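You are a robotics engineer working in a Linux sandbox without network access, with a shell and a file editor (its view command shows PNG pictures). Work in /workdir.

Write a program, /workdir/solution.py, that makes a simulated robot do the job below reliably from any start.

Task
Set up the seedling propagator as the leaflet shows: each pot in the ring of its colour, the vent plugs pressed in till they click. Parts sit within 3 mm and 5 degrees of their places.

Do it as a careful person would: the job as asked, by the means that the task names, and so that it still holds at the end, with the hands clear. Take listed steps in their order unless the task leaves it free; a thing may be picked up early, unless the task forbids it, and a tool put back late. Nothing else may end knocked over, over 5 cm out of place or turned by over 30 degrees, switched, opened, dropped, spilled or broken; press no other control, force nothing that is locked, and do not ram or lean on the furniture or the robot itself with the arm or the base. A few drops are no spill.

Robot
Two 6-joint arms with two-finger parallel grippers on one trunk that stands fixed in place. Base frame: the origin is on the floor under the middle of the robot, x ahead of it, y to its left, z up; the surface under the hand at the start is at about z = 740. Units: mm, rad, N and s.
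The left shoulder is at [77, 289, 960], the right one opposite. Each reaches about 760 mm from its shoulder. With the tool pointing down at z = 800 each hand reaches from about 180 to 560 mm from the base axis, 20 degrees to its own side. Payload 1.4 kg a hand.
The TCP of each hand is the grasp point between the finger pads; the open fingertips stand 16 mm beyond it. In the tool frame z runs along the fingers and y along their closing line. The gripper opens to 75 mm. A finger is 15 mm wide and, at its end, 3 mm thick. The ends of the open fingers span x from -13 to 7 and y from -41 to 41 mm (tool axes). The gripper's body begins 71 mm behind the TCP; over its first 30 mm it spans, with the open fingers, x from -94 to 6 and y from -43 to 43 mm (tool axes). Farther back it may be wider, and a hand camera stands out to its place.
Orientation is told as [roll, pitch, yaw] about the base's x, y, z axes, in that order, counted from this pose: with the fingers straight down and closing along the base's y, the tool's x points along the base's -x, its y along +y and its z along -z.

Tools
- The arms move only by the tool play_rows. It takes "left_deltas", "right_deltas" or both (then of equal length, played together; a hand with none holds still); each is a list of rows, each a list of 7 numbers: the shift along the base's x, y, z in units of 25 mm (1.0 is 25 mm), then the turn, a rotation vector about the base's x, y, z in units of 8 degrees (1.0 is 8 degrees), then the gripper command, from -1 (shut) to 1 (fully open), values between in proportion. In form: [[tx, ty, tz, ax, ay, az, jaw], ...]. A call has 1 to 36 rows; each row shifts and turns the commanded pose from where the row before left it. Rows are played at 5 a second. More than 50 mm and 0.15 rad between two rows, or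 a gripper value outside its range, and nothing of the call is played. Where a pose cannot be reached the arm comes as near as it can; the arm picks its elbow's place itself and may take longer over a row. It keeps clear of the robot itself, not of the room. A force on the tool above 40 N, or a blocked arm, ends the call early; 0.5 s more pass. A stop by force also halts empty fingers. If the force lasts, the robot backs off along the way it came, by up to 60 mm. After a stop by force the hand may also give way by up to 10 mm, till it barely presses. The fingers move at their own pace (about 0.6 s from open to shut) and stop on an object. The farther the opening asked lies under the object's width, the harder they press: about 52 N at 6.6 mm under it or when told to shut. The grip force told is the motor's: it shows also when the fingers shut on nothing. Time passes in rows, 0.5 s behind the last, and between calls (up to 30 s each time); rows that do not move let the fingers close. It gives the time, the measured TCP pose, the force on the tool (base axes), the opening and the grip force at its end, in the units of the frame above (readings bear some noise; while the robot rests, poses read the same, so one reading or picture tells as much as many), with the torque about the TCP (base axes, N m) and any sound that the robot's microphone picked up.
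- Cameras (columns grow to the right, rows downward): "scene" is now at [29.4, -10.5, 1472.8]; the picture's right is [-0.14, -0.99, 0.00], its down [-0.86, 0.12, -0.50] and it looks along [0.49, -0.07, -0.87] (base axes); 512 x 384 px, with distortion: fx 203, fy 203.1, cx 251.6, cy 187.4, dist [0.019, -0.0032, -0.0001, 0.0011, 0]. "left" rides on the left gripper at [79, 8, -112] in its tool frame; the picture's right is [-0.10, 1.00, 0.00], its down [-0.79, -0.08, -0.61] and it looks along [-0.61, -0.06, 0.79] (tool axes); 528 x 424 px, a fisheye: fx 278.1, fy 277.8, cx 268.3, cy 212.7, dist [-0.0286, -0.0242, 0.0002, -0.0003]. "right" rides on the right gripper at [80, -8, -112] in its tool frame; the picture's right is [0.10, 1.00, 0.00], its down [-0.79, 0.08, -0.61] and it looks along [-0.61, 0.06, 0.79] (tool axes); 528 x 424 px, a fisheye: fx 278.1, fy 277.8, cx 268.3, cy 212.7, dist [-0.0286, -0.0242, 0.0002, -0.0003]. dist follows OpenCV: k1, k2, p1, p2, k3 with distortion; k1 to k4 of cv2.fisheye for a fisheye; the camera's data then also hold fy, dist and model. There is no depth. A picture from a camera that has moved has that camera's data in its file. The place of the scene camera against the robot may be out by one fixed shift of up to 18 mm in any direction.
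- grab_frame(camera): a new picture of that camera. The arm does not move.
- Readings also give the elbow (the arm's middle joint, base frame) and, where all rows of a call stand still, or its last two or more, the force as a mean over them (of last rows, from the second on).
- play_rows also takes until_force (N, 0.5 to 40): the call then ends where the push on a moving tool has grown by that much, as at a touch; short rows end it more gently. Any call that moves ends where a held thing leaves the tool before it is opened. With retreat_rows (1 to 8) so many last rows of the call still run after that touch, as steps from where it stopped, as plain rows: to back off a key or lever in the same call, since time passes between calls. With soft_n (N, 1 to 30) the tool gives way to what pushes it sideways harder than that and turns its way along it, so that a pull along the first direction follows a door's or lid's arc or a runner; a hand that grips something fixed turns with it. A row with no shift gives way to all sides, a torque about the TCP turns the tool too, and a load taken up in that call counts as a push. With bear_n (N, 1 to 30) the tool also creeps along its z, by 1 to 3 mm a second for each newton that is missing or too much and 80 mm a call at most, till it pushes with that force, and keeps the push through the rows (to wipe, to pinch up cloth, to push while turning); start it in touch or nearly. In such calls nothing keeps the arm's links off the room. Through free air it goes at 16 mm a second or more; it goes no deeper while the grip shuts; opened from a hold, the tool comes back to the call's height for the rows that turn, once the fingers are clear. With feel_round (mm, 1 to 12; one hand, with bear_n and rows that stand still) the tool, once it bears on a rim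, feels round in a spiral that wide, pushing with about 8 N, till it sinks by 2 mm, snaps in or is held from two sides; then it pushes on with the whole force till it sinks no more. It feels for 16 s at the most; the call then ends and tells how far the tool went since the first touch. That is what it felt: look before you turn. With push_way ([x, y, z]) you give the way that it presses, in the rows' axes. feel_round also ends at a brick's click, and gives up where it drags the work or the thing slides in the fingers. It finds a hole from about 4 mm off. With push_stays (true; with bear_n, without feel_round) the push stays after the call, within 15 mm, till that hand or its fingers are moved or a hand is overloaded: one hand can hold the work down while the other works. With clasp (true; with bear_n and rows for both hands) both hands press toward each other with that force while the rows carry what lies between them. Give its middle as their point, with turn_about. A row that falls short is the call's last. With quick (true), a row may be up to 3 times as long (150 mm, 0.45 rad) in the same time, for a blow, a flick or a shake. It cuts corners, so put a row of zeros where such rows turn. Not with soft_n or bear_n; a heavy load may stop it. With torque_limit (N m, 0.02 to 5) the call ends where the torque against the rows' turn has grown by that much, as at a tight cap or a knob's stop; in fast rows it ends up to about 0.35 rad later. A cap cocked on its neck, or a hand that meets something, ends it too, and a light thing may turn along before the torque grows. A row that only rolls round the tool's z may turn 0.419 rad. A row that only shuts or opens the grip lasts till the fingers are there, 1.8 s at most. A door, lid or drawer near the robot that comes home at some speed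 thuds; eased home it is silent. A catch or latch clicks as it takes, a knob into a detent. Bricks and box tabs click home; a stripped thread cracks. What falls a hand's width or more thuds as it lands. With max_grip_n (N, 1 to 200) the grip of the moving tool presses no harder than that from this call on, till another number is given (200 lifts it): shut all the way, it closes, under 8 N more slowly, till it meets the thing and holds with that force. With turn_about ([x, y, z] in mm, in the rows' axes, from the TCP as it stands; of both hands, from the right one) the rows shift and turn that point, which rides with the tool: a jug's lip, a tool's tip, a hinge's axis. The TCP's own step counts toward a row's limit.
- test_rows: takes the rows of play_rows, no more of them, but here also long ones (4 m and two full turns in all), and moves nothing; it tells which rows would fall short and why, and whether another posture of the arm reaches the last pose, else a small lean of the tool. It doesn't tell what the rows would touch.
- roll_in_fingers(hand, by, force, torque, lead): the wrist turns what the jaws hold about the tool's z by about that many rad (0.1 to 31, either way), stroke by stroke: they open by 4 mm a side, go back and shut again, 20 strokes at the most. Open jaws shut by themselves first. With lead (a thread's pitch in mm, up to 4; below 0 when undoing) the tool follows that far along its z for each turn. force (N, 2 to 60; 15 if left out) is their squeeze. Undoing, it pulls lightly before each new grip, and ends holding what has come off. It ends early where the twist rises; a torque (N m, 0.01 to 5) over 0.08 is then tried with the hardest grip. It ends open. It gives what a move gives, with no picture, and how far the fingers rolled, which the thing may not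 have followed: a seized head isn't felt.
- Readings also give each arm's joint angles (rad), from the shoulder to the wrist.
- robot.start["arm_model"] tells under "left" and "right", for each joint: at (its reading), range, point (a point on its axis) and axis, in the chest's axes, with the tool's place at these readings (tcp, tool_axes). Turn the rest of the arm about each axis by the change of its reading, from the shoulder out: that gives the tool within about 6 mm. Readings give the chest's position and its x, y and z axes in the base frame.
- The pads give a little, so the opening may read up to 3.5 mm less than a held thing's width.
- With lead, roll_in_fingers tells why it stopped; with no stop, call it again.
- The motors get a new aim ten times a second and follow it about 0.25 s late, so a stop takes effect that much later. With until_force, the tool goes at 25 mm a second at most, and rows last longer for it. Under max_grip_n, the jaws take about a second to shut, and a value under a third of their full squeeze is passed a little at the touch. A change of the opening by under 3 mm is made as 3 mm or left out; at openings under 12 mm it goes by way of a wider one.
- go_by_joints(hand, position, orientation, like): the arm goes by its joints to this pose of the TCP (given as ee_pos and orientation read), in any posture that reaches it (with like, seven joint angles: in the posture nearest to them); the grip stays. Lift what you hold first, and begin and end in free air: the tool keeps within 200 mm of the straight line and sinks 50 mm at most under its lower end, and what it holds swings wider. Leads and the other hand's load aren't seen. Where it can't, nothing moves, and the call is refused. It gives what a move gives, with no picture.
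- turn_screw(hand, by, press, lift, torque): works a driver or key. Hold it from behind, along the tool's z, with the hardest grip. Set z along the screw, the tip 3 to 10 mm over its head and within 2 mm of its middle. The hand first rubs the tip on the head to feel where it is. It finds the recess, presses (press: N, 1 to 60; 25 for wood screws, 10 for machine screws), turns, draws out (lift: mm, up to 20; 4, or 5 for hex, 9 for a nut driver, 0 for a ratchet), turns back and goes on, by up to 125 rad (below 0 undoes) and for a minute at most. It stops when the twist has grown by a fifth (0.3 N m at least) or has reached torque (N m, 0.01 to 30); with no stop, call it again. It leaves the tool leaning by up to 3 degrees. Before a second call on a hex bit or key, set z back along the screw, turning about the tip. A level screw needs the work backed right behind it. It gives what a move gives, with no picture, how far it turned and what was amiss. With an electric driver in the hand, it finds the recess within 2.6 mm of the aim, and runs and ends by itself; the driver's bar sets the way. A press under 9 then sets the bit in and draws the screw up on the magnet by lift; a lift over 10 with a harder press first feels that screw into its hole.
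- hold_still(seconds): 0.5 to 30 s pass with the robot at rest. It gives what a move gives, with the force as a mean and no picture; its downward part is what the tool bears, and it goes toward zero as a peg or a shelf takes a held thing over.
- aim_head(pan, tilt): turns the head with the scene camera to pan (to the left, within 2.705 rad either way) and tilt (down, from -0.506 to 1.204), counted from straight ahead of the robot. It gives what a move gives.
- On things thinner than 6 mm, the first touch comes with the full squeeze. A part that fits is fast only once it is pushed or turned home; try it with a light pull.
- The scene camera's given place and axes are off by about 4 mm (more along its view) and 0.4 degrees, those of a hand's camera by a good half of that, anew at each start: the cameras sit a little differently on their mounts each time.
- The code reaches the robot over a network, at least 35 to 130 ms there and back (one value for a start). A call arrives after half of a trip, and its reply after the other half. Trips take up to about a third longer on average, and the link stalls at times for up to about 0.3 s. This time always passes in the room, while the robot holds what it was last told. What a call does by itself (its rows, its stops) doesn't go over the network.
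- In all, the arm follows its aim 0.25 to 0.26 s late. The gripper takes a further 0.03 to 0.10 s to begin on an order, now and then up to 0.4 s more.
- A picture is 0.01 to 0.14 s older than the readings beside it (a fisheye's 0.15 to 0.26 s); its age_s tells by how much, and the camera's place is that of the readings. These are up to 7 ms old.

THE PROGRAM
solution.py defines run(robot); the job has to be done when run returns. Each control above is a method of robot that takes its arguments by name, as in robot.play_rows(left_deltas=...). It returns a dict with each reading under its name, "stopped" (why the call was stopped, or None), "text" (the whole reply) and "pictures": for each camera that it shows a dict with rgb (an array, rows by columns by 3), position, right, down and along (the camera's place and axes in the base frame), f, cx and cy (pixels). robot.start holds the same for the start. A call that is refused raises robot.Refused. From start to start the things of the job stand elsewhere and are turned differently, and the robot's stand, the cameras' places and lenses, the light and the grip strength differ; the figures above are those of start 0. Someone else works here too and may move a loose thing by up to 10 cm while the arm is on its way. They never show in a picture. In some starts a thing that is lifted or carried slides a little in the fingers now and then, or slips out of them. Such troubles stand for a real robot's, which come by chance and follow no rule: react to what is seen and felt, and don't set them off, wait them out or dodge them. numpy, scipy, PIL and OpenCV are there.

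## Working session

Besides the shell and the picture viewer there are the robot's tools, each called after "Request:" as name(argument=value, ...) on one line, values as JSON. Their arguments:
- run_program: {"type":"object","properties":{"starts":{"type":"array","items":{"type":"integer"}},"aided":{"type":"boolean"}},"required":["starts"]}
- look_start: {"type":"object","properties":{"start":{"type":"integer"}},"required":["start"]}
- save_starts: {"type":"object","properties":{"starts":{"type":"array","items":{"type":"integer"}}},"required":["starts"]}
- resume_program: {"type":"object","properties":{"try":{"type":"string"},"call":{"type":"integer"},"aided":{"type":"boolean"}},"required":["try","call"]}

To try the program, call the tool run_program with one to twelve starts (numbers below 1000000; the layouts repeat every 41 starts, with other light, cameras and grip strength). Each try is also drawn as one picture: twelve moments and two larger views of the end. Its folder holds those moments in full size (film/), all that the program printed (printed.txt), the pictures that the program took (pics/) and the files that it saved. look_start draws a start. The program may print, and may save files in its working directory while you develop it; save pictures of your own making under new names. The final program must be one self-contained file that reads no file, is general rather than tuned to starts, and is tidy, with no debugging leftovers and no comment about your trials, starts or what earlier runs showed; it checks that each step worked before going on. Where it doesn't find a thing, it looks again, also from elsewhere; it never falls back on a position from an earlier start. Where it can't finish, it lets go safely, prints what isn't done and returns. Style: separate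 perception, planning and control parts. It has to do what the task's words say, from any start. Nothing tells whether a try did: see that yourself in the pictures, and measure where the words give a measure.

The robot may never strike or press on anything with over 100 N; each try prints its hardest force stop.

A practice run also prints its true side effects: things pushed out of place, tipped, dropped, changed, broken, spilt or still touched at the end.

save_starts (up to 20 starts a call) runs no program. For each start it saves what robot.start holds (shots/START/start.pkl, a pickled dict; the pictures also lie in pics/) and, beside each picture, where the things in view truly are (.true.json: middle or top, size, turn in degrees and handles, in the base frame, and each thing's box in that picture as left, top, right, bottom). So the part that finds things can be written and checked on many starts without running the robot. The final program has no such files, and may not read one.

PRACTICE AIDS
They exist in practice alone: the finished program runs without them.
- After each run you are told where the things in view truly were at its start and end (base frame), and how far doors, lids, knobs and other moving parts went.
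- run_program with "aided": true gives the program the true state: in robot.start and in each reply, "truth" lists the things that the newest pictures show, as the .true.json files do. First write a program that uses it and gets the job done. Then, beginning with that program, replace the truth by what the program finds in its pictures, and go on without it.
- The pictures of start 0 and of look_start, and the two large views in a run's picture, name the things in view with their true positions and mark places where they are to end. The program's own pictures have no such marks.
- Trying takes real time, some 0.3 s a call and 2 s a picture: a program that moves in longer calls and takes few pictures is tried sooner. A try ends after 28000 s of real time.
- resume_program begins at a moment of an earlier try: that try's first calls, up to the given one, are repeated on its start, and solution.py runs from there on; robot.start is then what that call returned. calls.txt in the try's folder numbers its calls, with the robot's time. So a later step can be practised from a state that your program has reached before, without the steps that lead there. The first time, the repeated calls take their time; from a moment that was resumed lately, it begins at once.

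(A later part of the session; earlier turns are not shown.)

Request:
run_program(starts=[210,93,96,19,25,0], aided=true)

```text
start 210: the program ran to its end; ended at 729 s after 441 calls; force stops 0; side effects: none; picture: runs/040_start210/film.png
truly, at the start (base frame, mm): green water tray middle [650.0, -119.0, 757.0], turned -158.0 degrees; grey pot rack middle [711.0, -406.0, 762.0], turned 153.0 degrees; clear dome middle [705.0, 143.0, 790.0], turned -133.0 degrees; orange seedling pot middle [488.0, -72.0, 774.0], turned -84.0 degrees; white seedling pot middle [483.0, -211.0, 773.0], turned -56.0 degrees; blue seedling pot middle [441.0, -292.0, 774.0], turned 50.0 degrees; yellow seedling pot middle [504.0, -390.0, 773.0], turned -51.0 degrees; black gauge tube middle [398.0, -42.0, 762.0], turned 74.0 degrees; orange float middle [472.0, 71.0, 773.0], turned 74.0 degrees; red vent plug middle [546.0, 54.0, 750.0], turned 151.0 degrees; red vent plug middle [530.0, 125.0, 750.0], turned -13.0 degrees; white seedling box inner wall middle [422.0, 520.0, 741.0], turned to 0.0 degrees (shut 90.0, open 0.0); white seedling box wall top middle [445.0, 520.0, 741.0], turned to -0.0 degrees (shut 90.0, open 0.0); white seedling box right front ear middle [467.0, 413.0, 741.0], turned to -0.0 degrees (shut 90.0, open 0.0); white seedling box front wall middle [469.0, 520.0, 741.0], turned to -0.0 degrees (shut 90.0, open 0.0); sealed seedling dish middle [495.0, 320.0, 748.0], turned 90.0 degrees
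truly, at the end (base frame, mm): green water tray middle [607.0, -191.0, 757.0], turned -89.0 degrees; grey pot rack middle [608.0, -191.0, 766.0], turned -89.0 degrees; clear dome middle [705.0, 143.0, 790.0], turned -133.0 degrees; orange seedling pot middle [433.0, -144.0, 774.0], turned -85.0 degrees; white seedling pot middle [483.0, -211.0, 773.0], turned -56.0 degrees; blue seedling pot middle [441.0, -292.0, 774.0], turned 50.0 degrees; yellow seedling pot middle [504.0, -390.0, 773.0], turned -51.0 degrees; black gauge tube middle [398.0, -42.0, 762.0], turned 74.0 degrees; orange float middle [472.0, 71.0, 773.0], turned 74.0 degrees; red vent plug middle [546.0, 54.0, 750.0], turned 151.0 degrees; red vent plug middle [530.0, 125.0, 750.0], turned -13.0 degrees; white seedling box inner wall middle [422.0, 520.0, 741.0], turned to 0.0 degrees (shut 90.0, open 0.0); white seedling box wall top middle [445.0, 520.0, 741.0], turned to -0.0 degrees (shut 90.0, open 0.0); white seedling box right front ear middle [467.0, 413.0, 741.0], turned to -0.0 degrees (shut 90.0, open 0.0); white seedling box front wall middle [469.0, 520.0, 741.0], turned to -0.0 degrees (shut 90.0, open 0.0); sealed seedling dish middle [495.0, 320.0, 748.0], turned 90.0 degrees
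truly, parts that move: white seedling box inner wall turns from 90 (shut) to 0 (open) degrees: 0 at the start, 0 to 0 on the way, 0 at the end; white seedling box wall top turns from 90 (shut) to 0 (open) degrees: -0 at the start, -0 to -0 on the way, -0 at the end; white seedling box right front ear turns from 90 (shut) to 0 (open) degrees: -0 at the start, -0 to -0 on the way, -0 at the end; white seedling box front wall turns from 90 (shut) to 0 (open) degrees: -0 at the start, -0 to -0 on the way, -0 at the end; white seedling box right side turns from 90 (shut) to 0 (open) degrees: 0 at the start, 0 to 0 on the way, 0 at the end; white seedling box right back ear turns from 90 (shut) to 0 (open) degrees: 0 at the start, 0 to 0 on the way, 0 at the end
Trying again: the fingers missed the tray.
Trying again: the fingers missed the tray.
Stopped: enough. Not in place: tube, float, yellow pot, white pot, blue pot, orange pot, dome, plug, plug.

start 93: the program ran to its end; ended at 756 s after 508 calls; force stops 0; side effects: none; picture: runs/040_start93/film.png
truly, at the start (base frame, mm): green water tray middle [356.0, -50.0, 757.0], turned -98.0 degrees; grey pot rack middle [519.0, -300.0, 762.0], turned 79.0 degrees; clear dome middle [412.0, 202.0, 790.0], turned -152.0 degrees; orange seedling pot middle [496.0, -10.0, 774.0], turned -53.0 degrees; white seedling pot middle [322.0, -306.0, 773.0], turned 144.0 degrees; blue seedling pot middle [236.0, -248.0, 774.0], turned -68.0 degrees; yellow seedling pot middle [229.0, -155.0, 773.0], turned 35.0 degrees; black gauge tube middle [230.0, 226.0, 762.0], turned -10.0 degrees; orange float middle [272.0, 114.0, 773.0], turned 87.0 degrees; red vent plug middle [219.0, 73.0, 750.0],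 turned 63.0 degrees; red vent plug middle [228.0, 298.0, 750.0], turned -137.0 degrees; sealed seedling dish middle [295.0, 420.0, 748.0], turned 90.0 degrees; moss brick middle [415.0, 420.0, 748.0], turned -2.0 degrees; white seedling box right front ear middle [267.0, 513.0, 741.0], turned to -0.0 degrees (shut 90.0, open 0.0); white seedling box right side middle [356.0, 513.0, 741.0], turned to 0.0 degrees (shut 90.0, open 0.0); propagator leaflet middle [723.0, -49.0, 873.0], turned -86.0 degrees
truly, at the end (base frame, mm): green water tray middle [364.0, -51.0, 757.0], turned -60.0 degrees; grey pot rack middle [364.0, -51.0, 766.0], turned 120.0 degrees; clear dome middle [412.0, 202.0, 790.0], turned -152.0 degrees; orange seedling pot middle [496.0, -10.0, 774.0], turned -53.0 degrees; white seedling pot middle [322.0, -306.0, 773.0], turned 144.0 degrees; blue seedling pot middle [236.0, -248.0, 774.0], turned -68.0 degrees; yellow seedling pot middle [229.0, -155.0, 773.0], turned 35.0 degrees; black gauge tube middle [230.0, 226.0, 762.0], turned -10.0 degrees; orange float middle [272.0, 114.0, 773.0], turned 87.0 degrees; red vent plug middle [219.0, 73.0, 750.0], turned 63.0 degrees; red vent plug middle [228.0, 298.0, 750.0], turned -137.0 degrees; sealed seedling dish middle [295.0, 420.0, 748.0], turned 90.0 degrees; white seedling box right front ear middle [267.0, 513.0, 741.0], turned to -0.0 degrees (shut 90.0, open 0.0); white seedling box right side middle [356.0, 513.0, 741.0], turned to 0.0 degrees (shut 90.0, open 0.0); moss brick middle [415.0, 420.0, 748.0], turned -2.0 degrees; white seedling box inner wall middle [221.0, 620.0, 741.0], turned to 0.0 degrees (shut 90.0, open 0.0)
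truly, parts that move: white seedling box right front ear turns from 90 (shut) to 0 (open) degrees: -0 at the start, -0 to -0 on the way, -0 at the end; white seedling box right side turns from 90 (shut) to 0 (open) degrees: 0 at the start, 0 to 0 on the way, 0 at the end; white seedling box inner wall turns from 90 (shut) to 0 (open) degrees: 0 at the start, 0 to 0 on the way, 0 at the end; white seedling box right back ear turns from 90 (shut) to 0 (open) degrees: 0 at the start, 0 to 0 on the way, 0 at the end; white seedling box right lid wing turns from 90 (shut) to 0 (open) degrees: 0 at the start, 0 to 0 on the way, 0 at the end
Stopped: enough. Not in place: tube, float, yellow pot, white pot, blue pot, orange pot, dome, plug, plug.

start 96: the program ran to its end; ended at 1040 s after 672 calls; force stops 0; side effects: none; picture: runs/040_start96/film.png
truly, at the start (base frame, mm): green water tray middle [575.0, 30.0, 757.0], turned -172.0 degrees; grey pot rack middle [733.0, -265.0, 762.0], turned -91.0 degrees; clear dome middle [572.0, 245.0, 790.0], turned 134.0 degrees; orange seedling pot middle [345.0, -355.0, 774.0], turned -119.0 degrees; white seedling pot middle [451.0, -339.0, 773.0], turned -3.0 degrees; blue seedling pot middle [420.0, -22.0, 774.0], turned 1.0 degrees; yellow seedling pot middle [422.0, -184.0, 773.0], turned 133.0 degrees; black gauge tube middle [407.0, 87.0, 762.0], turned -77.0 degrees; orange float middle [343.0, 57.0, 773.0], turned 75.0 degrees; red vent plug middle [408.0, 192.0, 750.0], turned 24.0 degrees; red vent plug middle [354.0, -94.0, 750.0], turned -59.0 degrees; sealed seedling dish middle [395.0, 420.0, 748.0], turned 90.0 degrees; white seedling box right front ear middle [367.0,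 513.0, 741.0], turned to -0.0 degrees (shut 90.0, open 0.0); white seedling box inner wall middle [322.0, 620.0, 741.0], turned to 0.0 degrees (shut 90.0, open 0.0); white seedling box wall top middle [345.0, 620.0, 741.0], turned to -0.0 degrees (shut 90.0, open 0.0); white seedling box right side middle [456.0, 513.0, 741.0], turned to 0.0 degrees (shut 90.0, open 0.0)
truly, at the end (base frame, mm): green water tray middle [663.0, -286.0, 757.0], turned -180.0 degrees; grey pot rack middle [550.0, -14.0, 762.0], turned -60.0 degrees; clear dome middle [572.0, 245.0, 790.0], turned 134.0 degrees; orange seedling pot middle [345.0, -355.0, 774.0], turned -119.0 degrees; white seedling pot middle [451.0, -339.0, 773.0], turned -3.0 degrees; blue seedling pot middle [420.0, -22.0, 774.0], turned 1.0 degrees; yellow seedling pot middle [422.0, -184.0, 773.0], turned 133.0 degrees; black gauge tube middle [407.0, 87.0, 762.0], turned -77.0 degrees; orange float middle [343.0, 57.0, 773.0], turned 75.0 degrees; red vent plug middle [408.0, 192.0, 750.0], turned 24.0 degrees; red vent plug middle [354.0, -94.0, 750.0], turned -59.0 degrees; sealed seedling dish middle [395.0, 420.0, 748.0], turned 90.0 degrees; white seedling box right front ear middle [367.0, 513.0, 741.0], turned to -0.0 degrees (shut 90.0, open 0.0); white seedling box inner wall middle [322.0, 620.0, 741.0], turned to 0.0 degrees (shut 90.0, open 0.0); white seedling box wall top middle [345.0, 620.0, 741.0], turned to -0.0 degrees (shut 90.0, open 0.0); white seedling box front wall middle [369.0, 620.0, 741.0], turned to -0.0 degrees (shut 90.0, open 0.0)
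truly, parts that move: white seedling box right front ear turns from 90 (shut) to 0 (open) degrees: -0 at the start, -0 to -0 on the way, -0 at the end; white seedling box inner wall turns from 90 (shut) to 0 (open) degrees: 0 at the start, 0 to 0 on the way, 0 at the end; white seedling box wall top turns from 90 (shut) to 0 (open) degrees: -0 at the start, -0 to -0 on the way, -0 at the end; white seedling box right side turns from 90 (shut) to 0 (open) degrees: 0 at the start, 0 to 0 on the way, 0 at the end; white seedling box front wall turns from 90 (shut) to 0 (open) degrees: -0 at the start, -0 to -0 on the way, -0 at the end; white seedling box right back ear turns from 90 (shut) to 0 (open) degrees: 0 at the start, 0 to 0 on the way, 0 at the end
Trying again: the fingers missed the rack.
Stopped: there is no way to bring the rack to its place. Not in place: rack, tube, float, yellow pot, white pot, blue pot, orange pot, dome, plug, plug.

start 19: the program ran to its end; ended at 782 s after 506 calls; force stops 0; side effects: none; picture: runs/040_start19/film.png
truly, at the start (base frame, mm): green water tray middle [438.0, -49.0, 757.0], turned 4.0 degrees; grey pot rack middle [472.0, -256.0, 762.0], turned 1.0 degrees; clear dome middle [445.0, 259.0, 790.0], turned -61.0 degrees; orange seedling pot middle [278.0, -335.0, 774.0], turned 100.0 degrees; white seedling pot middle [280.0, -159.0, 773.0], turned 135.0 degrees; blue seedling pot middle [509.0, -387.0, 774.0], turned -134.0 degrees; yellow seedling pot middle [271.0, -30.0, 773.0], turned -160.0 degrees; black gauge tube middle [572.0, 62.0, 762.0], turned 73.0 degrees; orange float middle [270.0, 123.0, 773.0], turned 106.0 degrees; red vent plug middle [274.0, 197.0, 750.0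], turned -26.0 degrees; red vent plug middle [640.0, 203.0, 750.0], turned 63.0 degrees; sealed seedling dish middle [345.0, 420.0, 748.0], turned 90.0 degrees; moss brick middle [465.0, 420.0, 748.0], turned -2.0 degrees; white seedling box right front ear middle [317.0, 513.0, 741.0], turned to -0.0 degrees (shut 90.0, open 0.0); white seedling box right side middle [406.0, 513.0, 741.0], turned to 0.0 degrees (shut 90.0, open 0.0); white seedling box right back ear middle [493.0, 513.0, 741.0], turned to 0.0 degrees (shut 90.0, open 0.0)
truly, at the end (base frame, mm): green water tray middle [457.0, -33.0, 757.0], turned -60.0 degrees; grey pot rack middle [457.0, -34.0, 766.0], turned -60.0 degrees; clear dome middle [445.0, 259.0, 790.0], turned -61.0 degrees; orange seedling pot middle [278.0, -335.0, 774.0], turned 100.0 degrees; white seedling pot middle [280.0, -159.0, 773.0], turned 135.0 degrees; blue seedling pot middle [509.0, -387.0, 774.0], turned -134.0 degrees; yellow seedling pot middle [271.0, -30.0, 773.0], turned -160.0 degrees; black gauge tube middle [572.0, 62.0, 762.0], turned 73.0 degrees; orange float middle [270.0, 123.0, 773.0], turned 106.0 degrees; red vent plug middle [274.0, 197.0, 750.0], turned -26.0 degrees; red vent plug middle [640.0, 203.0, 750.0], turned 63.0 degrees; sealed seedling dish middle [345.0, 420.0, 748.0], turned 90.0 degrees; white seedling box right front ear middle [317.0, 513.0, 741.0], turned to -0.0 degrees (shut 90.0, open 0.0); white seedling box right side middle [406.0, 513.0, 741.0], turned to 0.0 degrees (shut 90.0, open 0.0); white seedling box inner wall middle [271.0, 620.0, 741.0], turned to 0.0 degrees (shut 90.0, open 0.0); white seedling box wall top middle [295.0, 620.0, 741.0], turned to -0.0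 degrees (shut 90.0, open 0.0)
truly, parts that move: white seedling box right front ear turns from 90 (shut) to 0 (open) degrees: -0 at the start, -0 to -0 on the way, -0 at the end; white seedling box right side turns from 90 (shut) to 0 (open) degrees: 0 at the start, 0 to 0 on the way, 0 at the end; white seedling box right back ear turns from 90 (shut) to 0 (open) degrees: 0 at the start, 0 to 0 on the way, 0 at the end; white seedling box inner wall turns from 90 (shut) to 0 (open) degrees: 0 at the start, 0 to 0 on the way, 0 at the end; white seedling box wall top turns from 90 (shut) to 0 (open) degrees: -0 at the start, -0 to -0 on the way, -0 at the end; white seedling box right lid wing turns from 90 (shut) to 0 (open) degrees: 0 at the start, 0 to 0 on the way, 0 at the end
Stopped: enough. Not in place: tube, float, yellow pot, white pot, blue pot, orange pot, dome, plug, plug.

start 25: the program ran to its end; ended at 766 s after 460 calls; force stops 0; side effects: none; picture: runs/040_start25/film.png
truly, at the start (base frame, mm): green water tray middle [417.0, -79.0, 757.0], turned -96.0 degrees; grey pot rack middle [655.0, -131.0, 762.0], turned 107.0 degrees; clear dome middle [545.0, 217.0, 790.0], turned -68.0 degrees; orange seedling pot middle [537.0, -120.0, 774.0], turned 92.0 degrees; white seedling pot middle [496.0, -326.0, 773.0], turned -150.0 degrees; blue seedling pot middle [260.0, 37.0, 774.0], turned -134.0 degrees; yellow seedling pot middle [388.0, -323.0, 773.0], turned 102.0 degrees; black gauge tube middle [354.0, 119.0, 762.0], turned 31.0 degrees; orange float middle [322.0, 71.0, 773.0], turned 124.0 degrees; red vent plug middle [507.0, 367.0, 750.0], turned 13.0 degrees; red vent plug middle [619.0, 46.0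, 750.0], turned -54.0 degrees; sealed seedling dish middle [395.0, 470.0, 748.0], turned 90.0 degrees; white seedling box right front ear middle [367.0, 563.0, 741.0], turned to -0.0 degrees (shut 90.0, open 0.0); white seedling box right side middle [456.0, 563.0, 741.0], turned to 0.0 degrees (shut 90.0, open 0.0); moss brick middle [515.0, 470.0, 748.0], turned -2.0 degrees; white seedling box inner wall middle [322.0, 670.0, 741.0], turned to 0.0 degrees (shut 90.0, open 0.0)
truly, at the end (base frame, mm): green water tray middle [362.0, -196.0, 757.0], turned 0.0 degrees; grey pot rack middle [362.0, -197.0, 766.0], turned -180.0 degrees; clear dome middle [545.0, 217.0, 790.0], turned -68.0 degrees; orange seedling pot middle [537.0, -120.0, 774.0], turned 92.0 degrees; white seedling pot middle [496.0, -326.0, 773.0], turned -150.0 degrees; blue seedling pot middle [260.0, 37.0, 774.0], turned -134.0 degrees; yellow seedling pot middle [388.0, -323.0, 773.0], turned 102.0 degrees; black gauge tube middle [354.0, 119.0, 762.0], turned 31.0 degrees; orange float middle [322.0, 71.0, 773.0], turned 124.0 degrees; red vent plug middle [507.0, 367.0, 750.0], turned 13.0 degrees; red vent plug middle [619.0, 46.0, 750.0], turned -54.0 degrees; sealed seedling dish middle [395.0, 470.0, 748.0], turned 90.0 degrees; white seedling box right front ear middle [367.0, 563.0, 741.0], turned to -0.0 degrees (shut 90.0, open 0.0); white seedling box inner wall middle [322.0, 670.0, 741.0], turned to 0.0 degrees (shut 90.0, open 0.0); white seedling box right side middle [456.0, 563.0, 741.0], turned to 0.0 degrees (shut 90.0, open 0.0); white seedling box wall top middle [345.0, 670.0, 741.0], turned to -0.0 degrees (shut 90.0, open 0.0)
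truly, parts that move: white seedling box right front ear turns from 90 (shut) to 0 (open) degrees: -0 at the start, -0 to -0 on the way, -0 at the end; white seedling box right side turns from 90 (shut) to 0 (open) degrees: 0 at the start, 0 to 0 on the way, 0 at the end; white seedling box inner wall turns from 90 (shut) to 0 (open) degrees: 0 at the start, 0 to 0 on the way, 0 at the end; white seedling box wall top turns from 90 (shut) to 0 (open) degrees: -0 at the start, -0 to -0 on the way, -0 at the end; white seedling box right back ear turns from 90 (shut) to 0 (open) degrees: 0 at the start, 0 to 0 on the way, 0 at the end
Stopped: enough. Not in place: tube, float, yellow pot, white pot, blue pot, orange pot, dome, plug, plug.

start 0: the program ran to its end; ended at 1216 s after 726 calls; force stops 0; side effects: none; picture: runs/040_start0/film.png
truly, at the start (base frame, mm): green water tray middle [534.0, 18.0, 757.0], turned 86.0 degrees; grey pot rack middle [478.0, -238.0, 762.0], turned -9.0 degrees; clear dome middle [644.0, 265.0, 790.0], turned 29.0 degrees; orange seedling pot middle [284.0, -409.0, 774.0], turned 91.0 degrees; white seedling pot middle [303.0, -332.0, 773.0], turned 23.0 degrees; blue seedling pot middle [482.0, -370.0, 774.0], turned 145.0 degrees; yellow seedling pot middle [388.0, -355.0, 773.0], turned 88.0 degrees; black gauge tube middle [374.0, 205.0, 762.0], turned -94.0 degrees; orange float middle [352.0, 103.0, 773.0], turned 80.0 degrees; red vent plug middle [344.0, -164.0, 750.0], turned 85.0 degrees; red vent plug middle [321.0, 248.0, 750.0], turned 52.0 degrees; orange seal ring middle [425.0, -725.0, 742.0], turned 90.0 degrees; sealed seedling dish middle [345.0, 420.0, 748.0], turned 90.0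 degrees; moss brick middle [465.0, 420.0, 748.0], turned -2.0 degrees; green filter cap middle [530.0, -720.0, 778.0], turned -90.0 degrees; yellow filter screen middle [425.0, -805.0, 769.0], turned 90.0 degrees
truly, at the end (base frame, mm): green water tray middle [529.0, -18.0, 757.0], turned 106.0 degrees; grey pot rack middle [527.0, -18.0, 766.0], turned 106.0 degrees; clear dome middle [644.0, 265.0, 790.0], turned 29.0 degrees; orange seedling pot middle [284.0, -409.0, 774.0], turned 91.0 degrees; white seedling pot middle [303.0, -332.0, 773.0], turned 23.0 degrees; blue seedling pot middle [482.0, -370.0, 774.0], turned 145.0 degrees; yellow seedling pot middle [388.0, -355.0, 773.0], turned 88.0 degrees; black gauge tube middle [374.0, 205.0, 762.0], turned -94.0 degrees; orange float middle [352.0, 103.0, 773.0], turned 80.0 degrees; red vent plug middle [344.0, -164.0, 750.0], turned 85.0 degrees; red vent plug middle [321.0, 248.0, 750.0], turned 52.0 degrees; sealed seedling dish middle [345.0, 420.0, 748.0], turned 90.0 degrees; white seedling box right front ear middle [317.0, 513.0, 741.0], turned to -0.0 degrees (shut 90.0, open 0.0); white seedling box right side middle [406.0, 513.0, 741.0], turned to 0.0 degrees (shut 90.0, open 0.0); white seedling box inner wall middle [272.0, 620.0, 741.0], turned to 0.0 degrees (shut 90.0, open 0.0); white seedling box wall top middle [295.0, 620.0, 741.0], turned to -0.0 degrees (shut 90.0, open 0.0)
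truly, parts that move: white seedling box right front ear turns from 90 (shut) to 0 (open) degrees: -0 at the start, -0 to -0 on the way, -0 at the end; white seedling box right side turns from 90 (shut) to 0 (open) degrees: 0 at the start, 0 to 0 on the way, 0 at the end; white seedling box inner wall turns from 90 (shut) to 0 (open) degrees: 0 at the start, 0 to 0 on the way, 0 at the end; white seedling box wall top turns from 90 (shut) to 0 (open) degrees: -0 at the start, -0 to -0 on the way, -0 at the end; white seedling box right back ear turns from 90 (shut) to 0 (open) degrees: 0 at the start, 0 to 0 on the way, 0 at the end; white seedling box right lid wing turns from 90 (shut) to 0 (open) degrees: 0 at the start, 0 to 0 on the way, 0 at the end
Trying again: the tray is not where it was.
Trying again: the right hand did not get there.
Trying again: the fingers missed the rack.
Stopped: enough. Not in place: tube, float, yellow pot, white pot, blue pot, orange pot, dome, plug, plug.
```

```bash
cd /workdir; export OMP_NUM_THREADS=1 OPENBLAS_NUM_THREADS=1; python tmp/sum.py 040 2>&1 | cut -c1-220 | head -150
```

```text
040_start0 
    58 tray r10/15(8.1)> AGAIN [the tray is not where it was] S:tray reloc 
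   121 rack r7/15(0.2) ..... d2.1 r1.65 ok 
   230 rack r7/15(0.2)> r4.18 
   268 rack r7/15(0.3) [the right hand did not get there] r2.47 
   326 rack r7/15(0.2) .... d2.38 r2.61 ok 
   397 rack r7/15(0.1)> r3.13 
   438 tray l10/30(0.8)> r4.7 
   493 rack r7/25(1.7) ..... d4.11 .... d0.93 r0.68 ok 
   631 rack r7/30(1.3)> r3.71 
   679 rack r7/25(1.7) ..... d4.46 .. d4.23 .... d3.92 .. d1.74 r1.65 ok 
   833 rack r7/25(1.4)> r2.75 
   876 tray l10/30(0.7)> r3.04 
   942 rack r7/15(0.2) [the fingers missed the rack] S:rack 
   987 rack r7/10(0.8) ..... d5.4 .. d2.57 r1.75 ok 
  1102 rack r7/15(0.1)> r1.26 
  1149 rack r7/10(0.3) ... d1.55 r1.75 ok TRACEBACK END 1215.6
040_start19 
    58 rack r7/15(0.2) .... d1.23 r1.07 ok 
   149 rack r7/15(0.2)> r3.46 
   181 rack r7/15(0.2) .... d1.36 r1.29 ok 
   228 rack r7/15(0.1)> r1.66 
   269 tray l10/10(0.0)> r2.1 
   318 rack r7/15(0.2) ... d0.78 r1.35 ok 
   390 rack r7/15(0.1)> r1.78 
   427 rack r7/15(0.2) ..... d0.73 r1.1 ok 
   493 rack r7/15(0.1)> r1.42 
   538 tray l10/10(0.0)> r1.84 
   585 rack r7/10(0.3) .. d1.53 r1.67 S:white ok 
   660 rack r7/20(0.2)> r3.57 
   700 rack r7/10(0.3) ..... d1.47 r1.41 ok TRACEBACK END 782.0
040_start210 
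    54 tray r10/20(27.4)> r1.6 
   130 rack r26/50(14.2) .. d23.8 .... d6.17 ... d5.32 .... d5.9 r6.02 
   325 rack r7/15(0.1) ... d0.57 r0.86 ok 
   376 rack r7/15(0.5) ... d1.92 r1.33 ok 
   433 tray r10/25(0.5)> [the fingers missed the tray] S:tray S:orange reloc ok 
   492 rack r7/10(1.3) ...... d4.27 .. d1.42 r1.48 ok 
   606 tray r10/25(0.4)> [the fingers missed the tray] S:tray ok 
   656 rack r7/15(2.2) .. d1.81 r1.34 ok TRACEBACK END 728.7
040_start25 
    57 rack r7/25(0.9) ... d2.06 r1.66 ok 
   148 rack r7/25(0.3)> r1.37 
   188 rack r7/20(0.3) .... d2.0 r1.76 ok 
   254 rack r7/30(0.7)> r1.93 
   295 tray r10/10(0.0)> r3.19 
   339 rack r7/25(1.0) .. d1.33 r1.35 ok 
   410 rack r7/25(0.3)> r1.09 
   452 rack r7/25(0.7) .. d2.12 r1.42 ok 
   508 rack r7/15(0.1)> r1.36 
   549 tray r10/10(0.1)> r1.91 
   586 rack r7/15(0.2) ... d1.89 r1.98 ok 
   665 rack r7/15(0.1)> r1.37 
   702 rack r7/15(0.2) .. d1.9 r1.69 ok TRACEBACK END 765.8
040_start93 
    61 rack r7/15(0.1) .... d4.97 .. d1.52 r1.73 ok 
   152 rack r7/15(0.1)> r1.07 
   186 rack r7/15(0.1) ..... d4.89 .... d0.99 r1.42 ok 
   269 rack r7/15(0.1)> r1.04 
   308 tray r10/10(0.0)> r2.87 
   346 rack r7/15(0.2) ..... d0.97 r1.22 ok 
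   407 rack r7/15(0.2)> r1.39 
   442 rack r7/15(0.2) ..... d1.99 r2.04 ok 
   508 rack r7/15(0.1)> r1.41 
   543 tray l10/10(0.0)> r1.2 
   588 rack r7/15(0.1) ... d1.92 r1.79 ok 
   656 rack r7/15(0.1)> r2.92 
   692 rack r7/15(0.1) ... d0.82 r0.92 ok TRACEBACK END 756.1
040_start96 
    56 tray r10/15(15.2)> r2.45 
   125 rack r7/35(3.3) [the fingers missed the rack] S:rack 
   165 rack r7/35(5.5) ... d2.68 r1.74 ok 
   230 rack r7/30(0.7)> r1.9 
   266 rack r7/30(1.5) ..... d1.5 r1.14 ok 
   353 rack r7/30(0.7)> r2.8 
   391 tray r10/20(0.2)> r6.82 
   431 rack r7/30(1.7) .. d1.16 r1.92 ok 
   485 rack r7/20(0.3)> r0.95 
   524 rack r7/20(0.4) ... d4.07 . d4.16 .... d4.41 .... d5.68 r5.4 
   705 rack r7/10(0.3) .. d4.33 .... d4.14 .. d6.15 .. d6.32 r6.58 
   858 rack r7/10(0.4) .... d4.49 . d1.79 r1.36 ok 
   936 rack r7/15(0.3)> r1.28 
   979 tray r10/10(0.1)> r4.13 TRACEBACK END 1040.2
```

```bash
cd /workdir; export OMP_NUM_THREADS=1 OPENBLAS_NUM_THREADS=1; python tmp/rackp.py 040 2>&1 | cut -c1-200 | head -80; wc -l src/*.py
```

```text
ok 34
   al mean [ 0.  -0.   0.3] sd [0.5 0.5 0.9]
   alt mean [ 0.1  0.1 -0. ] sd [0.3 0.3 0.1]
   rel mean [ 0.2  0.2 -0.8] sd [0.5 0.5 0.3]
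   en mean [-0.6  0.1  1. ] sd [0.8 1.1 1.4]
   ent mean [ 0.3  0.5 -0. ] sd [0.7 0.5 0.1]
   dn mean [ 0.   0.1 -0. ] sd [1.3 0.7 1. ]
   dnt mean [ 0.   0.4 -0. ] sd [0.2 0.3 0.1]
   drel mean [ 0.2  0.1 -0.6] sd [0.5 0.5 0.3]
   true miss at entry [-0.4  0.4  0.2] [0.8 1.2 1.4]
bad 15
   al mean [-0.2  0.2 -0.3] sd [0.8 0.5 1.3]
   alt mean [ 0.  0. -0.] sd [0.2 0.2 0.1]
   rel mean [ 0.3  0.7 -0.6] sd [0.6 0.6 0.3]
   en mean [-0.4  0.5 -0. ] sd [1.1 1.6 1.4]
   ent mean [0.1 0.2 0. ] sd [0.5 0.4 0.1]
   dn mean [ 0.7  0.3 -2.8] sd [1.1 1.9 0.9]
   dnt mean [ 0.1  0.2 -0. ] sd [0.6 0.3 0.1]
   drel mean [ 0.2  0.6 -0.5] sd [0.4 0.7 0.2]
   true miss at entry [-0.1  1.2 -0.6] [1.5 2.1 1.3]
start0 581.4 7 25 al [ 0.1 -0.1  0.3] en [-0.1  0.6 -1.5] [0.2 0.4 0. ] dn [ 0.8  1.1 -4. ] [ 0.   0.5 -0.1] rel [ 0.1  1.2 -0.5]
start0 749.5 7 25 al [-0.3  0.4 -1.3] en [ 1.1  4.  -2.6] [0.6 0.2 0. ] dn [ 1.   3.  -3.9] [ 0.1  0.4 -0.1] rel [ 0.1  1.9 -0.3]
start0 770.4 7 25 al [ 0.3 -0.   1.7] en [ 0.9  3.1 -1.4] [ 0.3 -0.  -0.2] dn [-0.1  3.5 -2. ] [1.1 0.4 0. ] rel [ 0.5  1.5 -0.5]
start0 808.9 7 25 al [-1.1  1.6 -3.1] en [ 0.8  0.9 -1.3] [0.2 0.1 0. ] dn [ 2.   0.8 -4. ] [0.  0.2 0. ] rel [ 0.6  0.8 -0.6]
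start0 1080.4 7 10 al [-0.1 -0.7  0.3] en [-2.4 -0.9 -2. ] [-0.   0.5  0. ] dn [-1.2 -3.1 -3. ] [-0.7  0.9 -0.1] rel [-0.1 -0.6 -0.2]
start210 587.1 7 10 al [-2.7 -0.2 -2.6] en [1.6 0.6 0.3] [ 0.1 -0.4  0. ] dn [ 3.3  0.7 -3.9] [-0.  -0.4  0. ] rel [ 0.8  0.3 -0.9]
start93 132.3 7 15 al [ 0.7  0.  -0.3] en [-1.9 -2.2 -0.9] [-0.9  1.2  0.2] dn [-0.  -3.3 -3. ] [-0.8  0.5 -0.1] rel [ 0.1 -0.7 -0.6]
start93 243.2 7 15 al [-0.3  0.2  0.1] en [-2.5 -2.5  0.8] [-0.7  0.8  0. ] dn [-2.3 -2.5 -2. ] [-1.3  0.6 -0.1] rel [-0.9  0.1 -0.7]
start96 584.9 7 20 al [-0.1 -0.   1.7] en [1.2 4.9 2. ] [1.1 0.3 0.2] dn [ 0.5  2.4 -3. ] [ 0.5  0.1 -0.2] rel [ 0.1 -0.2 -0.6]
start96 594.6 7 20 al [0.  0.  0.1] en [-0.2  1.3 -0.5] [-0.1 -0.   0. ] dn [ 0.2  3.4 -2. ] [ 0.9  0.2 -0.1] rel [-0.1  0.8 -0.4]
start96 621.6 7 20 al [ 0.  -0.2 -0.2] en [ 0.5  1.5 -0.8] [0. 0. 0.] dn [ 3.1 -0.2 -4. ] [-0.   0.2  0.1] rel [ 0.8  0.7 -0.6]
start96 746.0 7 10 al [ 0.4 -0.4  0.3] en [1.6 1.5 0.6] [-0.  -0.2 -0.1] dn [ 1.8  1.6 -4. ] [ 0.2 -0.1 -0.1] rel [ 0.5  1.3 -0.3]
start96 777.5 7 10 al [ 0.8  0.7 -0.1] en [ 1.3 -0.5 -0.4] [-0.2 -0.1  0.1] dn [ 1.2 -0.8 -3.9] [-0.2 -0.1  0. ] rel [ 0.3  0.6 -0.6]
start96 795.9 7 10 al [-0.5  0.4  0. ] en [-2.   2.9 -2.5] [0.7 0.2 0. ] dn [ 2.4  2.8 -5. ] [0.3 0.3 0.2] rel [ 0.3  0.5 -0.7]
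start96 918.6 7 10 al [-0.1  0.6 -1. ] en [-0.9  2.4  1.5] [ 0.9  0.2 -0.2] dn [ 1.2  3.8 -2. ] [ 1.   0.2 -0.1] rel [ 0.3  1.2 -0.1]
   195 src/a_geometry.py
   298 src/b_models.py
   707 src/c_percep.py
   430 src/d_plan.py
   649 src/e_control.py
  2279 total
```

```bash
cd /workdir; export OMP_NUM_THREADS=1 OPENBLAS_NUM_THREADS=1; python build.py; python tmp/smoke.py 028_start6 30 2 2>&1 | tail -3; (bash tmp/fakeall.sh > tmp/fakeall.out 2>&1 &) ; sed -n 1,330p src/e_control.py
```

```text
2322 lines
 132.4 closed 26 26
 132.4   #30 m2 rack 466/0.90 e[ 0.4 -4.4  0.6]y-0.4t0.1/0



# ======================================================================================================================
# Control
# ======================================================================================================================

# Poses of the left hand (mirrored for the right) high above the table: x, y, z, tilt and yaw in degrees.
PARK = (230, 430, 1000, 0, 0)
SURVEYS = [[(430, 400, 970, 10, 0), (500, 250, 970, 15, 0), (400, 160, 970, 10, -10), (230, 120, 980, 0, -10), PARK],
           [(320, 540, 950, 0, 40), (500, 470, 950, 30, 0), (540, 330, 950, 30, -25), (500, 90, 950, 25, -10),
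            (330, 60, 940, 5, -55), (290, 270, 950, -10, 0), PARK]]
# What a miss counts for (in mm) for each mm or rad along and about x, y and z.
MISS_WEIGHTS = np.array([1, 1, 0.4, 20, 20, 70])
# Where a part is tried in turn when it catches on a rim: mm along and across the line of sight.
PECKS = [(0, 0), (0, 0), (-1.5, 0), (1.5, 0), (0, 1.3), (0, -1.3), (-2.8, 0), (2.8, 0)]
# The soft arm creeps away from the camera as a part touches, so small and large parts are aimed this much short.
CREEP, LARGE_CREEP = 0.8, 1.3
MAX_ROUNDS, MAX_ATTEMPTS = 100, 16


class Mishap(Exception):
    """A move went wrong, and the job goes on from how things stand now."""


class Unfinished(Exception):
    """A step of the job cannot be done."""


def raised(step, height):
    return step + np.r_[height * UP, 0, 0, 0]


class Hand:
    """Moves one arm and its gripper.

    Friction lets each joint rest anywhere in a band around its command. The band's middle drifts and is learnt.
    """
    BAND = np.array([0.0025, 0.019, 0.008, 0.006, 0.005, 0.004])
    STRIDE = 3.5

    def __init__(self, robot, side, belief):
        self.robot, self.side, self.arm = robot, side, Arm(side)
        tool = self.arm.forward(self._read_joints(robot.start))
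        self.eye = Eye(self.arm, inverse(tool) @ camera_pose(robot.start["pictures"][side]), belief)
        self.jaw, self.parked, self.clicked, self.shot = WIDEST, False, False, None
        self.move, self.width = None, 0.0
        self._read(robot.start)
        self.command, self.middle = self.joints, np.zeros(6)

    @property
    def tool(self):
        return self.eye.tool.world

    @property
    def held(self):
        return self.move.thing if self.move else None

    def _read_joints(self, reply):
        """The third of the seven readings belongs to no joint of these arms."""
        return np.delete(reply[self.side + "_joint angles"], 2)

    def _read(self, reply):
        self.joints = self._read_joints(reply)
        self.opening, self.force = reply[self.side + "_opening"], np.array(reply[self.side + "_contact_force"])
        if self.held and self.held.kind.snaps and any(word in str(reply.get("heard")) for word in ("snap", "click")):
            self.clicked = True
        self.eye.posture.read(self.joints)

    def play(self, commands, rests=1, **options):
        """Plays commands for the joints, one a row."""
        rows, last = [], self.arm.forward(self.command)
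        for pose in map(self.arm.forward, commands):
            step = step_between(last, pose)
            parts = int(max(length(step[:3]) / 48, length(step[3:]) / 0.14)) + 1
            rows, last = rows + [[*step[:3] / 25 / parts, *step[3:] / (8 * DEG) / parts]] * parts, pose
        rows = [[*map(float, row), 2 * self.jaw / WIDEST - 1] for row in rows + [[0] * 6] * rests]
        self.parked = False
        for first in range(0, len(rows), 36):
            reply = self.robot.play_rows(**{self.side + "_deltas": rows[first:first + 36]}, **options)
            self._read(reply)
            DBG.played(self, commands, reply)  # dbg
            if reply["stopped"] or "out of reach" in reply["text"]:
                self.restart()
                reason = (reply["stopped"] or "out of reach").split(": ")[-1].split(";")[0]
                raise Mishap(f"the {self.side} arm was stopped ({reason})")
        self.command = commands[-1] if len(commands) else self.command

    def restart(self):
        """Makes the pose in which the arm stands its commanded one."""
        reply = self.robot.hold_still(seconds=1.0)
        self._read(reply)
        self.command, self.middle = self.joints, np.zeros(6)
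        with contextlib.suppress(self.robot.Refused):
            self._read(self.robot.go_by_joints(hand=self.side, position=reply[self.side + "_ee_pos"],
                                               orientation=reply[self.side + "_orientation"],
                                               like=reply[self.side + "_joint angles"]))

    def follow(self, waypoints, learn=True, rests=1):
        """Takes the joints through waypoints, with the command of each moving joint at the leading end of its band."""
        commands, last, ways = [], self.joints, np.zeros(6)
        for joints in waypoints:
            moving = np.abs(joints - last) > 0.0004
            ways, last = np.where(moving, np.sign(joints - last), ways), np.where(moving, joints, last)
            command = last + self._bounded(self.middle, last) + ways * self.BAND
            commands.append(np.clip(command, *self.arm.LIMITS.T + [[0.005], [-0.005]]))
        self.play(commands, rests + 3 * int(min(self.joints[2], last[2]) < EASY_ELBOW + 0.15))
        lag = self.command - self.joints
        if np.abs(lag).max() > 0.15:
            DBG.note("RESTART", lag.round(3).tolist())  # dbg
            self.restart()
        elif learn:
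            friction = np.where(ways, ways * self.BAND, np.clip(lag - self.middle, -self.BAND, self.BAND))
            self.middle = self._bounded(self.middle + 0.4 * (lag - friction - self.middle), self.joints)
        if self.held and self.opening < self.width - 3.5:
            raise Mishap(f"the {self.held.kind.name} slipped")

    @staticmethod
    def _bounded(middle, joints):
        """A nearly stretched arm falls shorter of its command than a bent one."""
        bound = 0.04 + 0.06 * ramp(joints[2], 0.8, 0.65)
        return np.clip(middle, -bound, bound)

    def relax(self):
        """Stops pushing on whatever the hand touches."""
        self.follow([self.joints])

    def travel(self, legs):
        """Follows legs of waypoints, each with a gentle start and end."""
        waypoints = [self.joints]
        for leg in (leg for leg in legs if np.abs(leg[-1] - leg[0]).max() > 0.002):
            poses = [self.arm.forward(joints) for joints in leg]
            steps = np.array([step_between(*pair) for pair in zip(poses, poses[1:])])
            swings = np.abs(np.diff(leg, axis=0)).max(1)
            needs = [length(steps[:, :3]) / 28, length(steps[:, 3:]) / 0.085, swings / 0.05]
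            times = np.r_[0, np.cumsum(np.max(needs, 0) + 1e-6)]
            marks = times[-1] * (1 - np.cos(np.linspace(0, np.pi, int(times[-1]) + 5)[1:])) / 2
            waypoints += list(np.array([np.interp(marks, times, column) for column in leg.T]).T)
        self.follow(waypoints, rests=2)

    def go_high(self, x, y, z, tilt, yaw):
        """Goes straight to a pose high above the table, given as for the left hand."""
        axes = about_z(self.arm.sign * yaw * DEG) @ about_y(-tilt * DEG) @ FINGERS_DOWN
        self.travel([np.linspace(self.joints, self.arm.inverse(make_pose([x, self.arm.sign * y, z], axes)), 20)])

    def _change(self, frame, step, spare_shoulder):
        """The change of the joints for a small step of a frame that rides with the tool."""
        weights = np.array([1, 1, 1, 25, 25, 60])
        slopes = self.arm.jacobian(self.joints + self.eye.posture.offsets, frame.world[:3, 3]) * weights[:, None]
        slopes[:, 1] *= not spare_shoulder
        return np.linalg.solve(slopes.T @ slopes + 4 * np.eye(6), slopes.T @ (step * weights))

    def steer(self, frame, step, spare_shoulder=False, learn=True, elbow=0.46):
        """Shifts a frame that rides with the tool, and turns the tool about it.

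        The shoulder's joint sticks and then jumps, so small steps are left to the others, at the cost of a slight lean.
        """
        pivot = make_pose(frame.world[:3, 3])

        def way(count):
            tools = [nudged(pivot, step * k / count) @ inverse(pivot) @ self.tool for k in range(1, count + 1)]
            return self.arm.within(self.eye.joints_for(np.array(tools)), elbow)

        if length(step[:3]) > 9 and not spare_shoulder or length(step[3:]) > 0.06:
            rows = max(length(step[:3]) / 11, length(step[3:]) / 0.04, np.abs(way(1) - self.joints).max() / 0.035)
            waypoints = way(int(rows) + 2)
        else:
            change = self._change(frame, step, spare_shoulder or abs(self._change(frame, step, False)[1]) < 0.014)
            rows = int(np.abs(change).max() / 0.035) + 2
            waypoints = self.arm.within(np.linspace(self.joints, self.joints + change, rows + 1)[1:])
        self.follow(waypoints, learn)

    def settle(self, frame, miss, tolerance):
        """Steers a frame that rides with the tool until its miss, as the readings give it, is within the tolerance."""
        for attempt in range(6):
            if length(miss() * MISS_WEIGHTS) < tolerance * (1 + 0.15 * attempt):
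                break
            self.steer(frame, miss())

    def lower(self, frame, miss, floor, gate=0.0, stray=np.inf):
        """Lowers a frame in short steps till it is this high above where it has no miss; tells if the way was free.

        A frame that has caught lags, bears force or strays aside. Well past a gate it is pushed on against rubbing.
        """
        aim = -miss()[2]
        while aim > floor:
            if length(miss()[:2]) > stray:
                return False
            aim = max(aim - self.STRIDE, floor)
            self.steer(frame, raised(miss(), aim), learn=False)
            lag = -miss()[2] - aim
            DBG.note("   lower", aim, miss(), self.force)  # dbg
            if lag > 8 or lag > 2.5 and self.force[2] > (6 if aim + lag < gate - 3 else 3):
                return False
        return True

    def press(self, frame):
        """Pushes straight down, harder and harder, till something clicks. Each joint leads by its share of the load."""
        start, lead = self.command, self.arm.jacobian(self.joints, frame.world[:3, 3])[2] / -self.arm.STIFFNESS
        force = 0
        while not self.clicked and force < 27:
            force += 3
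            self.play([start + lead * (force - 1.5), start + lead * force])
        DBG.note("pressed", force, self.force, self.clicked)  # dbg
        self.play([start + lead * force * k / 3 for k in (2, 1, 0)])
        return self.clicked

    def rise(self, height):
        if height > 3:
            self.steer(self.eye.tool, raised(np.zeros(6), height), elbow=min(EASY_ELBOW, self.joints[2]))

    def set_jaw(self, opening, **options):
        self.jaw = float(opening)
        self.play([], rests=2, **options)

    def shoot(self):
        reply = self.robot.grab_frame(camera=self.side)
        DBG.shot(self, reply)  # dbg
        self.shot = Shot(self.eye, reply["pictures"][self.side], self.opening, self.held)
        return self.shot

    def park(self):
        if not self.parked:
            self.rise(920 - self.tool[2, 3])
            self.go_high(*PARK)
            self.parked = True


class Workplace:
    """Both hands and what they see: looking, searching, taking and putting."""

    def __init__(self, robot, parts):
        self.robot, self.scene, self.planner, self.aim = robot, Scene(parts), None, None
        self.hands = {hand.eye: hand for hand in (Hand(robot, side, self.scene.belief) for side in ("left", "right"))}

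    # Moving about

    def park(self, but=None):
        for hand in self.hands.values():
            if hand is not but:
                hand.park()

    def go_over(self, hand, tool, height=0.0, opening=None):
        """Takes a hand to some height over a pose, with the other one out of the way. An empty hand keeps high."""
        self.aim, tool = (hand.eye, tool), shifted(tool, height * UP)
        self.park(but=hand)
        if opening:
            hand.rise(SAFE_HEIGHT - hand.tool[2, 3])
            hand.jaw = float(opening)
        goal = hand.arm.within(hand.eye.joints_for(tool), EASY_ELBOW)
        hand.travel(self.planner.path(hand.eye, hand.joints, goal, opening or hand.opening, hand.held))
        if length(step_between(hand.tool, tool) * [1, 1, 1, 150, 150, 150]) > 40:
            raise Mishap(f"the {hand.side} hand did not get there")

    # Looking

    def begin(self):
        """Finds the leaflets with the head's camera and the parts with those of the hands."""
        self.park()
        self.robot.aim_head(pan=0.0, tilt=0.85)
        leaflets = find_leaflets(self.robot.grab_frame(camera="scene")["pictures"]["scene"])
        self.survey()
        self.planner = Planner(self.scene, list(self.hands), leaflets)

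    def survey(self):
        """Looks over the whole table for the lost parts; if one is missing, again from elsewhere and less strictly."""
        shots = []
        for poses, least in zip([*SURVEYS, []], (0.5, 0.35, 0.22)):
            self.park()
            for hand in self.hands.values():
                hand.jaw = WIDEST
                for pose in poses:
                    hand.go_high(*pose)
                    shots.append(hand.shoot())
                    self.scene.calibrate(shots[-1])
                hand.parked = True
            self.scene.survey(shots, least)
            for hand in self.hands.values():
                hand.eye.move_to(hand.joints)
            DBG.scene(self, "survey")  # dbg
            if not self.scene.lost:
                return
        raise Unfinished("not found: " + ", ".join(thing.kind.name for thing in self.scene.lost))

    def look(self, hand, *shifted_things):
        """Takes a picture and updates the scene, allowing for some things having been shifted a little."""
        for thing in shifted_things:
            self.scene.belief.loosen(thing, thing.spread(2.5, yaw=1.5))
        tracks = self.scene.observe(hand.shoot())
        DBG.tracks(self, hand, tracks)  # dbg
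        return tracks

    def look_again(self, hand, *shifted_things):
        """Lets the arm come to rest and takes another picture, allowing for more play in the arm than is usual."""
        hand.play([], rests=4)
        self.scene.belief.loosen(hand.eye.tool, 3 * Eye.PLAY)
        DBG.note("AGAIN")  # dbg
        return self.look(hand, *shifted_things)

    def expect(self, hand, thing, tracks):
        """Makes sure that a picture shows a thing where it was last seen or, if hidden, what it is joined to."""
        def shows():
            own, joined = tracks[thing], [track for other, track in tracks.items() if other.root is thing.root]
            hidden = own.in_view < 0.5 and sum(track.count for track in joined if track.good) > 40
            return own.good or hidden or thing in self.scene.faint and own.count > 20 and own.match > 0.3

        if not shows():
            tracks = self.look_again(hand, thing.root)
        if not shows():
            self.scene.doubted.add(thing)
            raise Mishap(f"the {thing.kind.name} is not where it was")

    def check_load(self, hand, *shifted_things):
        """Looks at the held part, which may have slid or turned between the pads."""
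        self.scene.belief.loosen(hand.held, SLIDING, PAD_MIDDLE)
        tracks = self.look(hand, *shifted_things)
        return self.scene.observe(hand.shot) if self.scene.try_slides(tracks[hand.held], hand.shot) else tracks

    def go_round(self, thing):
        """Takes an empty hand to one good viewpoint of a thing after the other, and yields the hand at each."""
        for eye, tool in self.planner.outlooks(thing, [hand.shot for hand in self.hands.values()]):
            self.go_over(self.hands[eye], tool, opening=WIDEST)
            yield self.hands[eye]

    def look_over(self, thing, seat):
        """Looks from elsewhere at a large part that seems to sit badly, as it hides its base from straight above."""
        hands = self.go_round(seat.parent)
        while seat.fault(thing) > 0.9 * seat.tolerance and (hand := next(hands, None)):
            self.look(hand, thing, seat.parent)
            DBG.note("looked over", seat.miss(thing), "fault", seat.fault(thing))  # dbg
```

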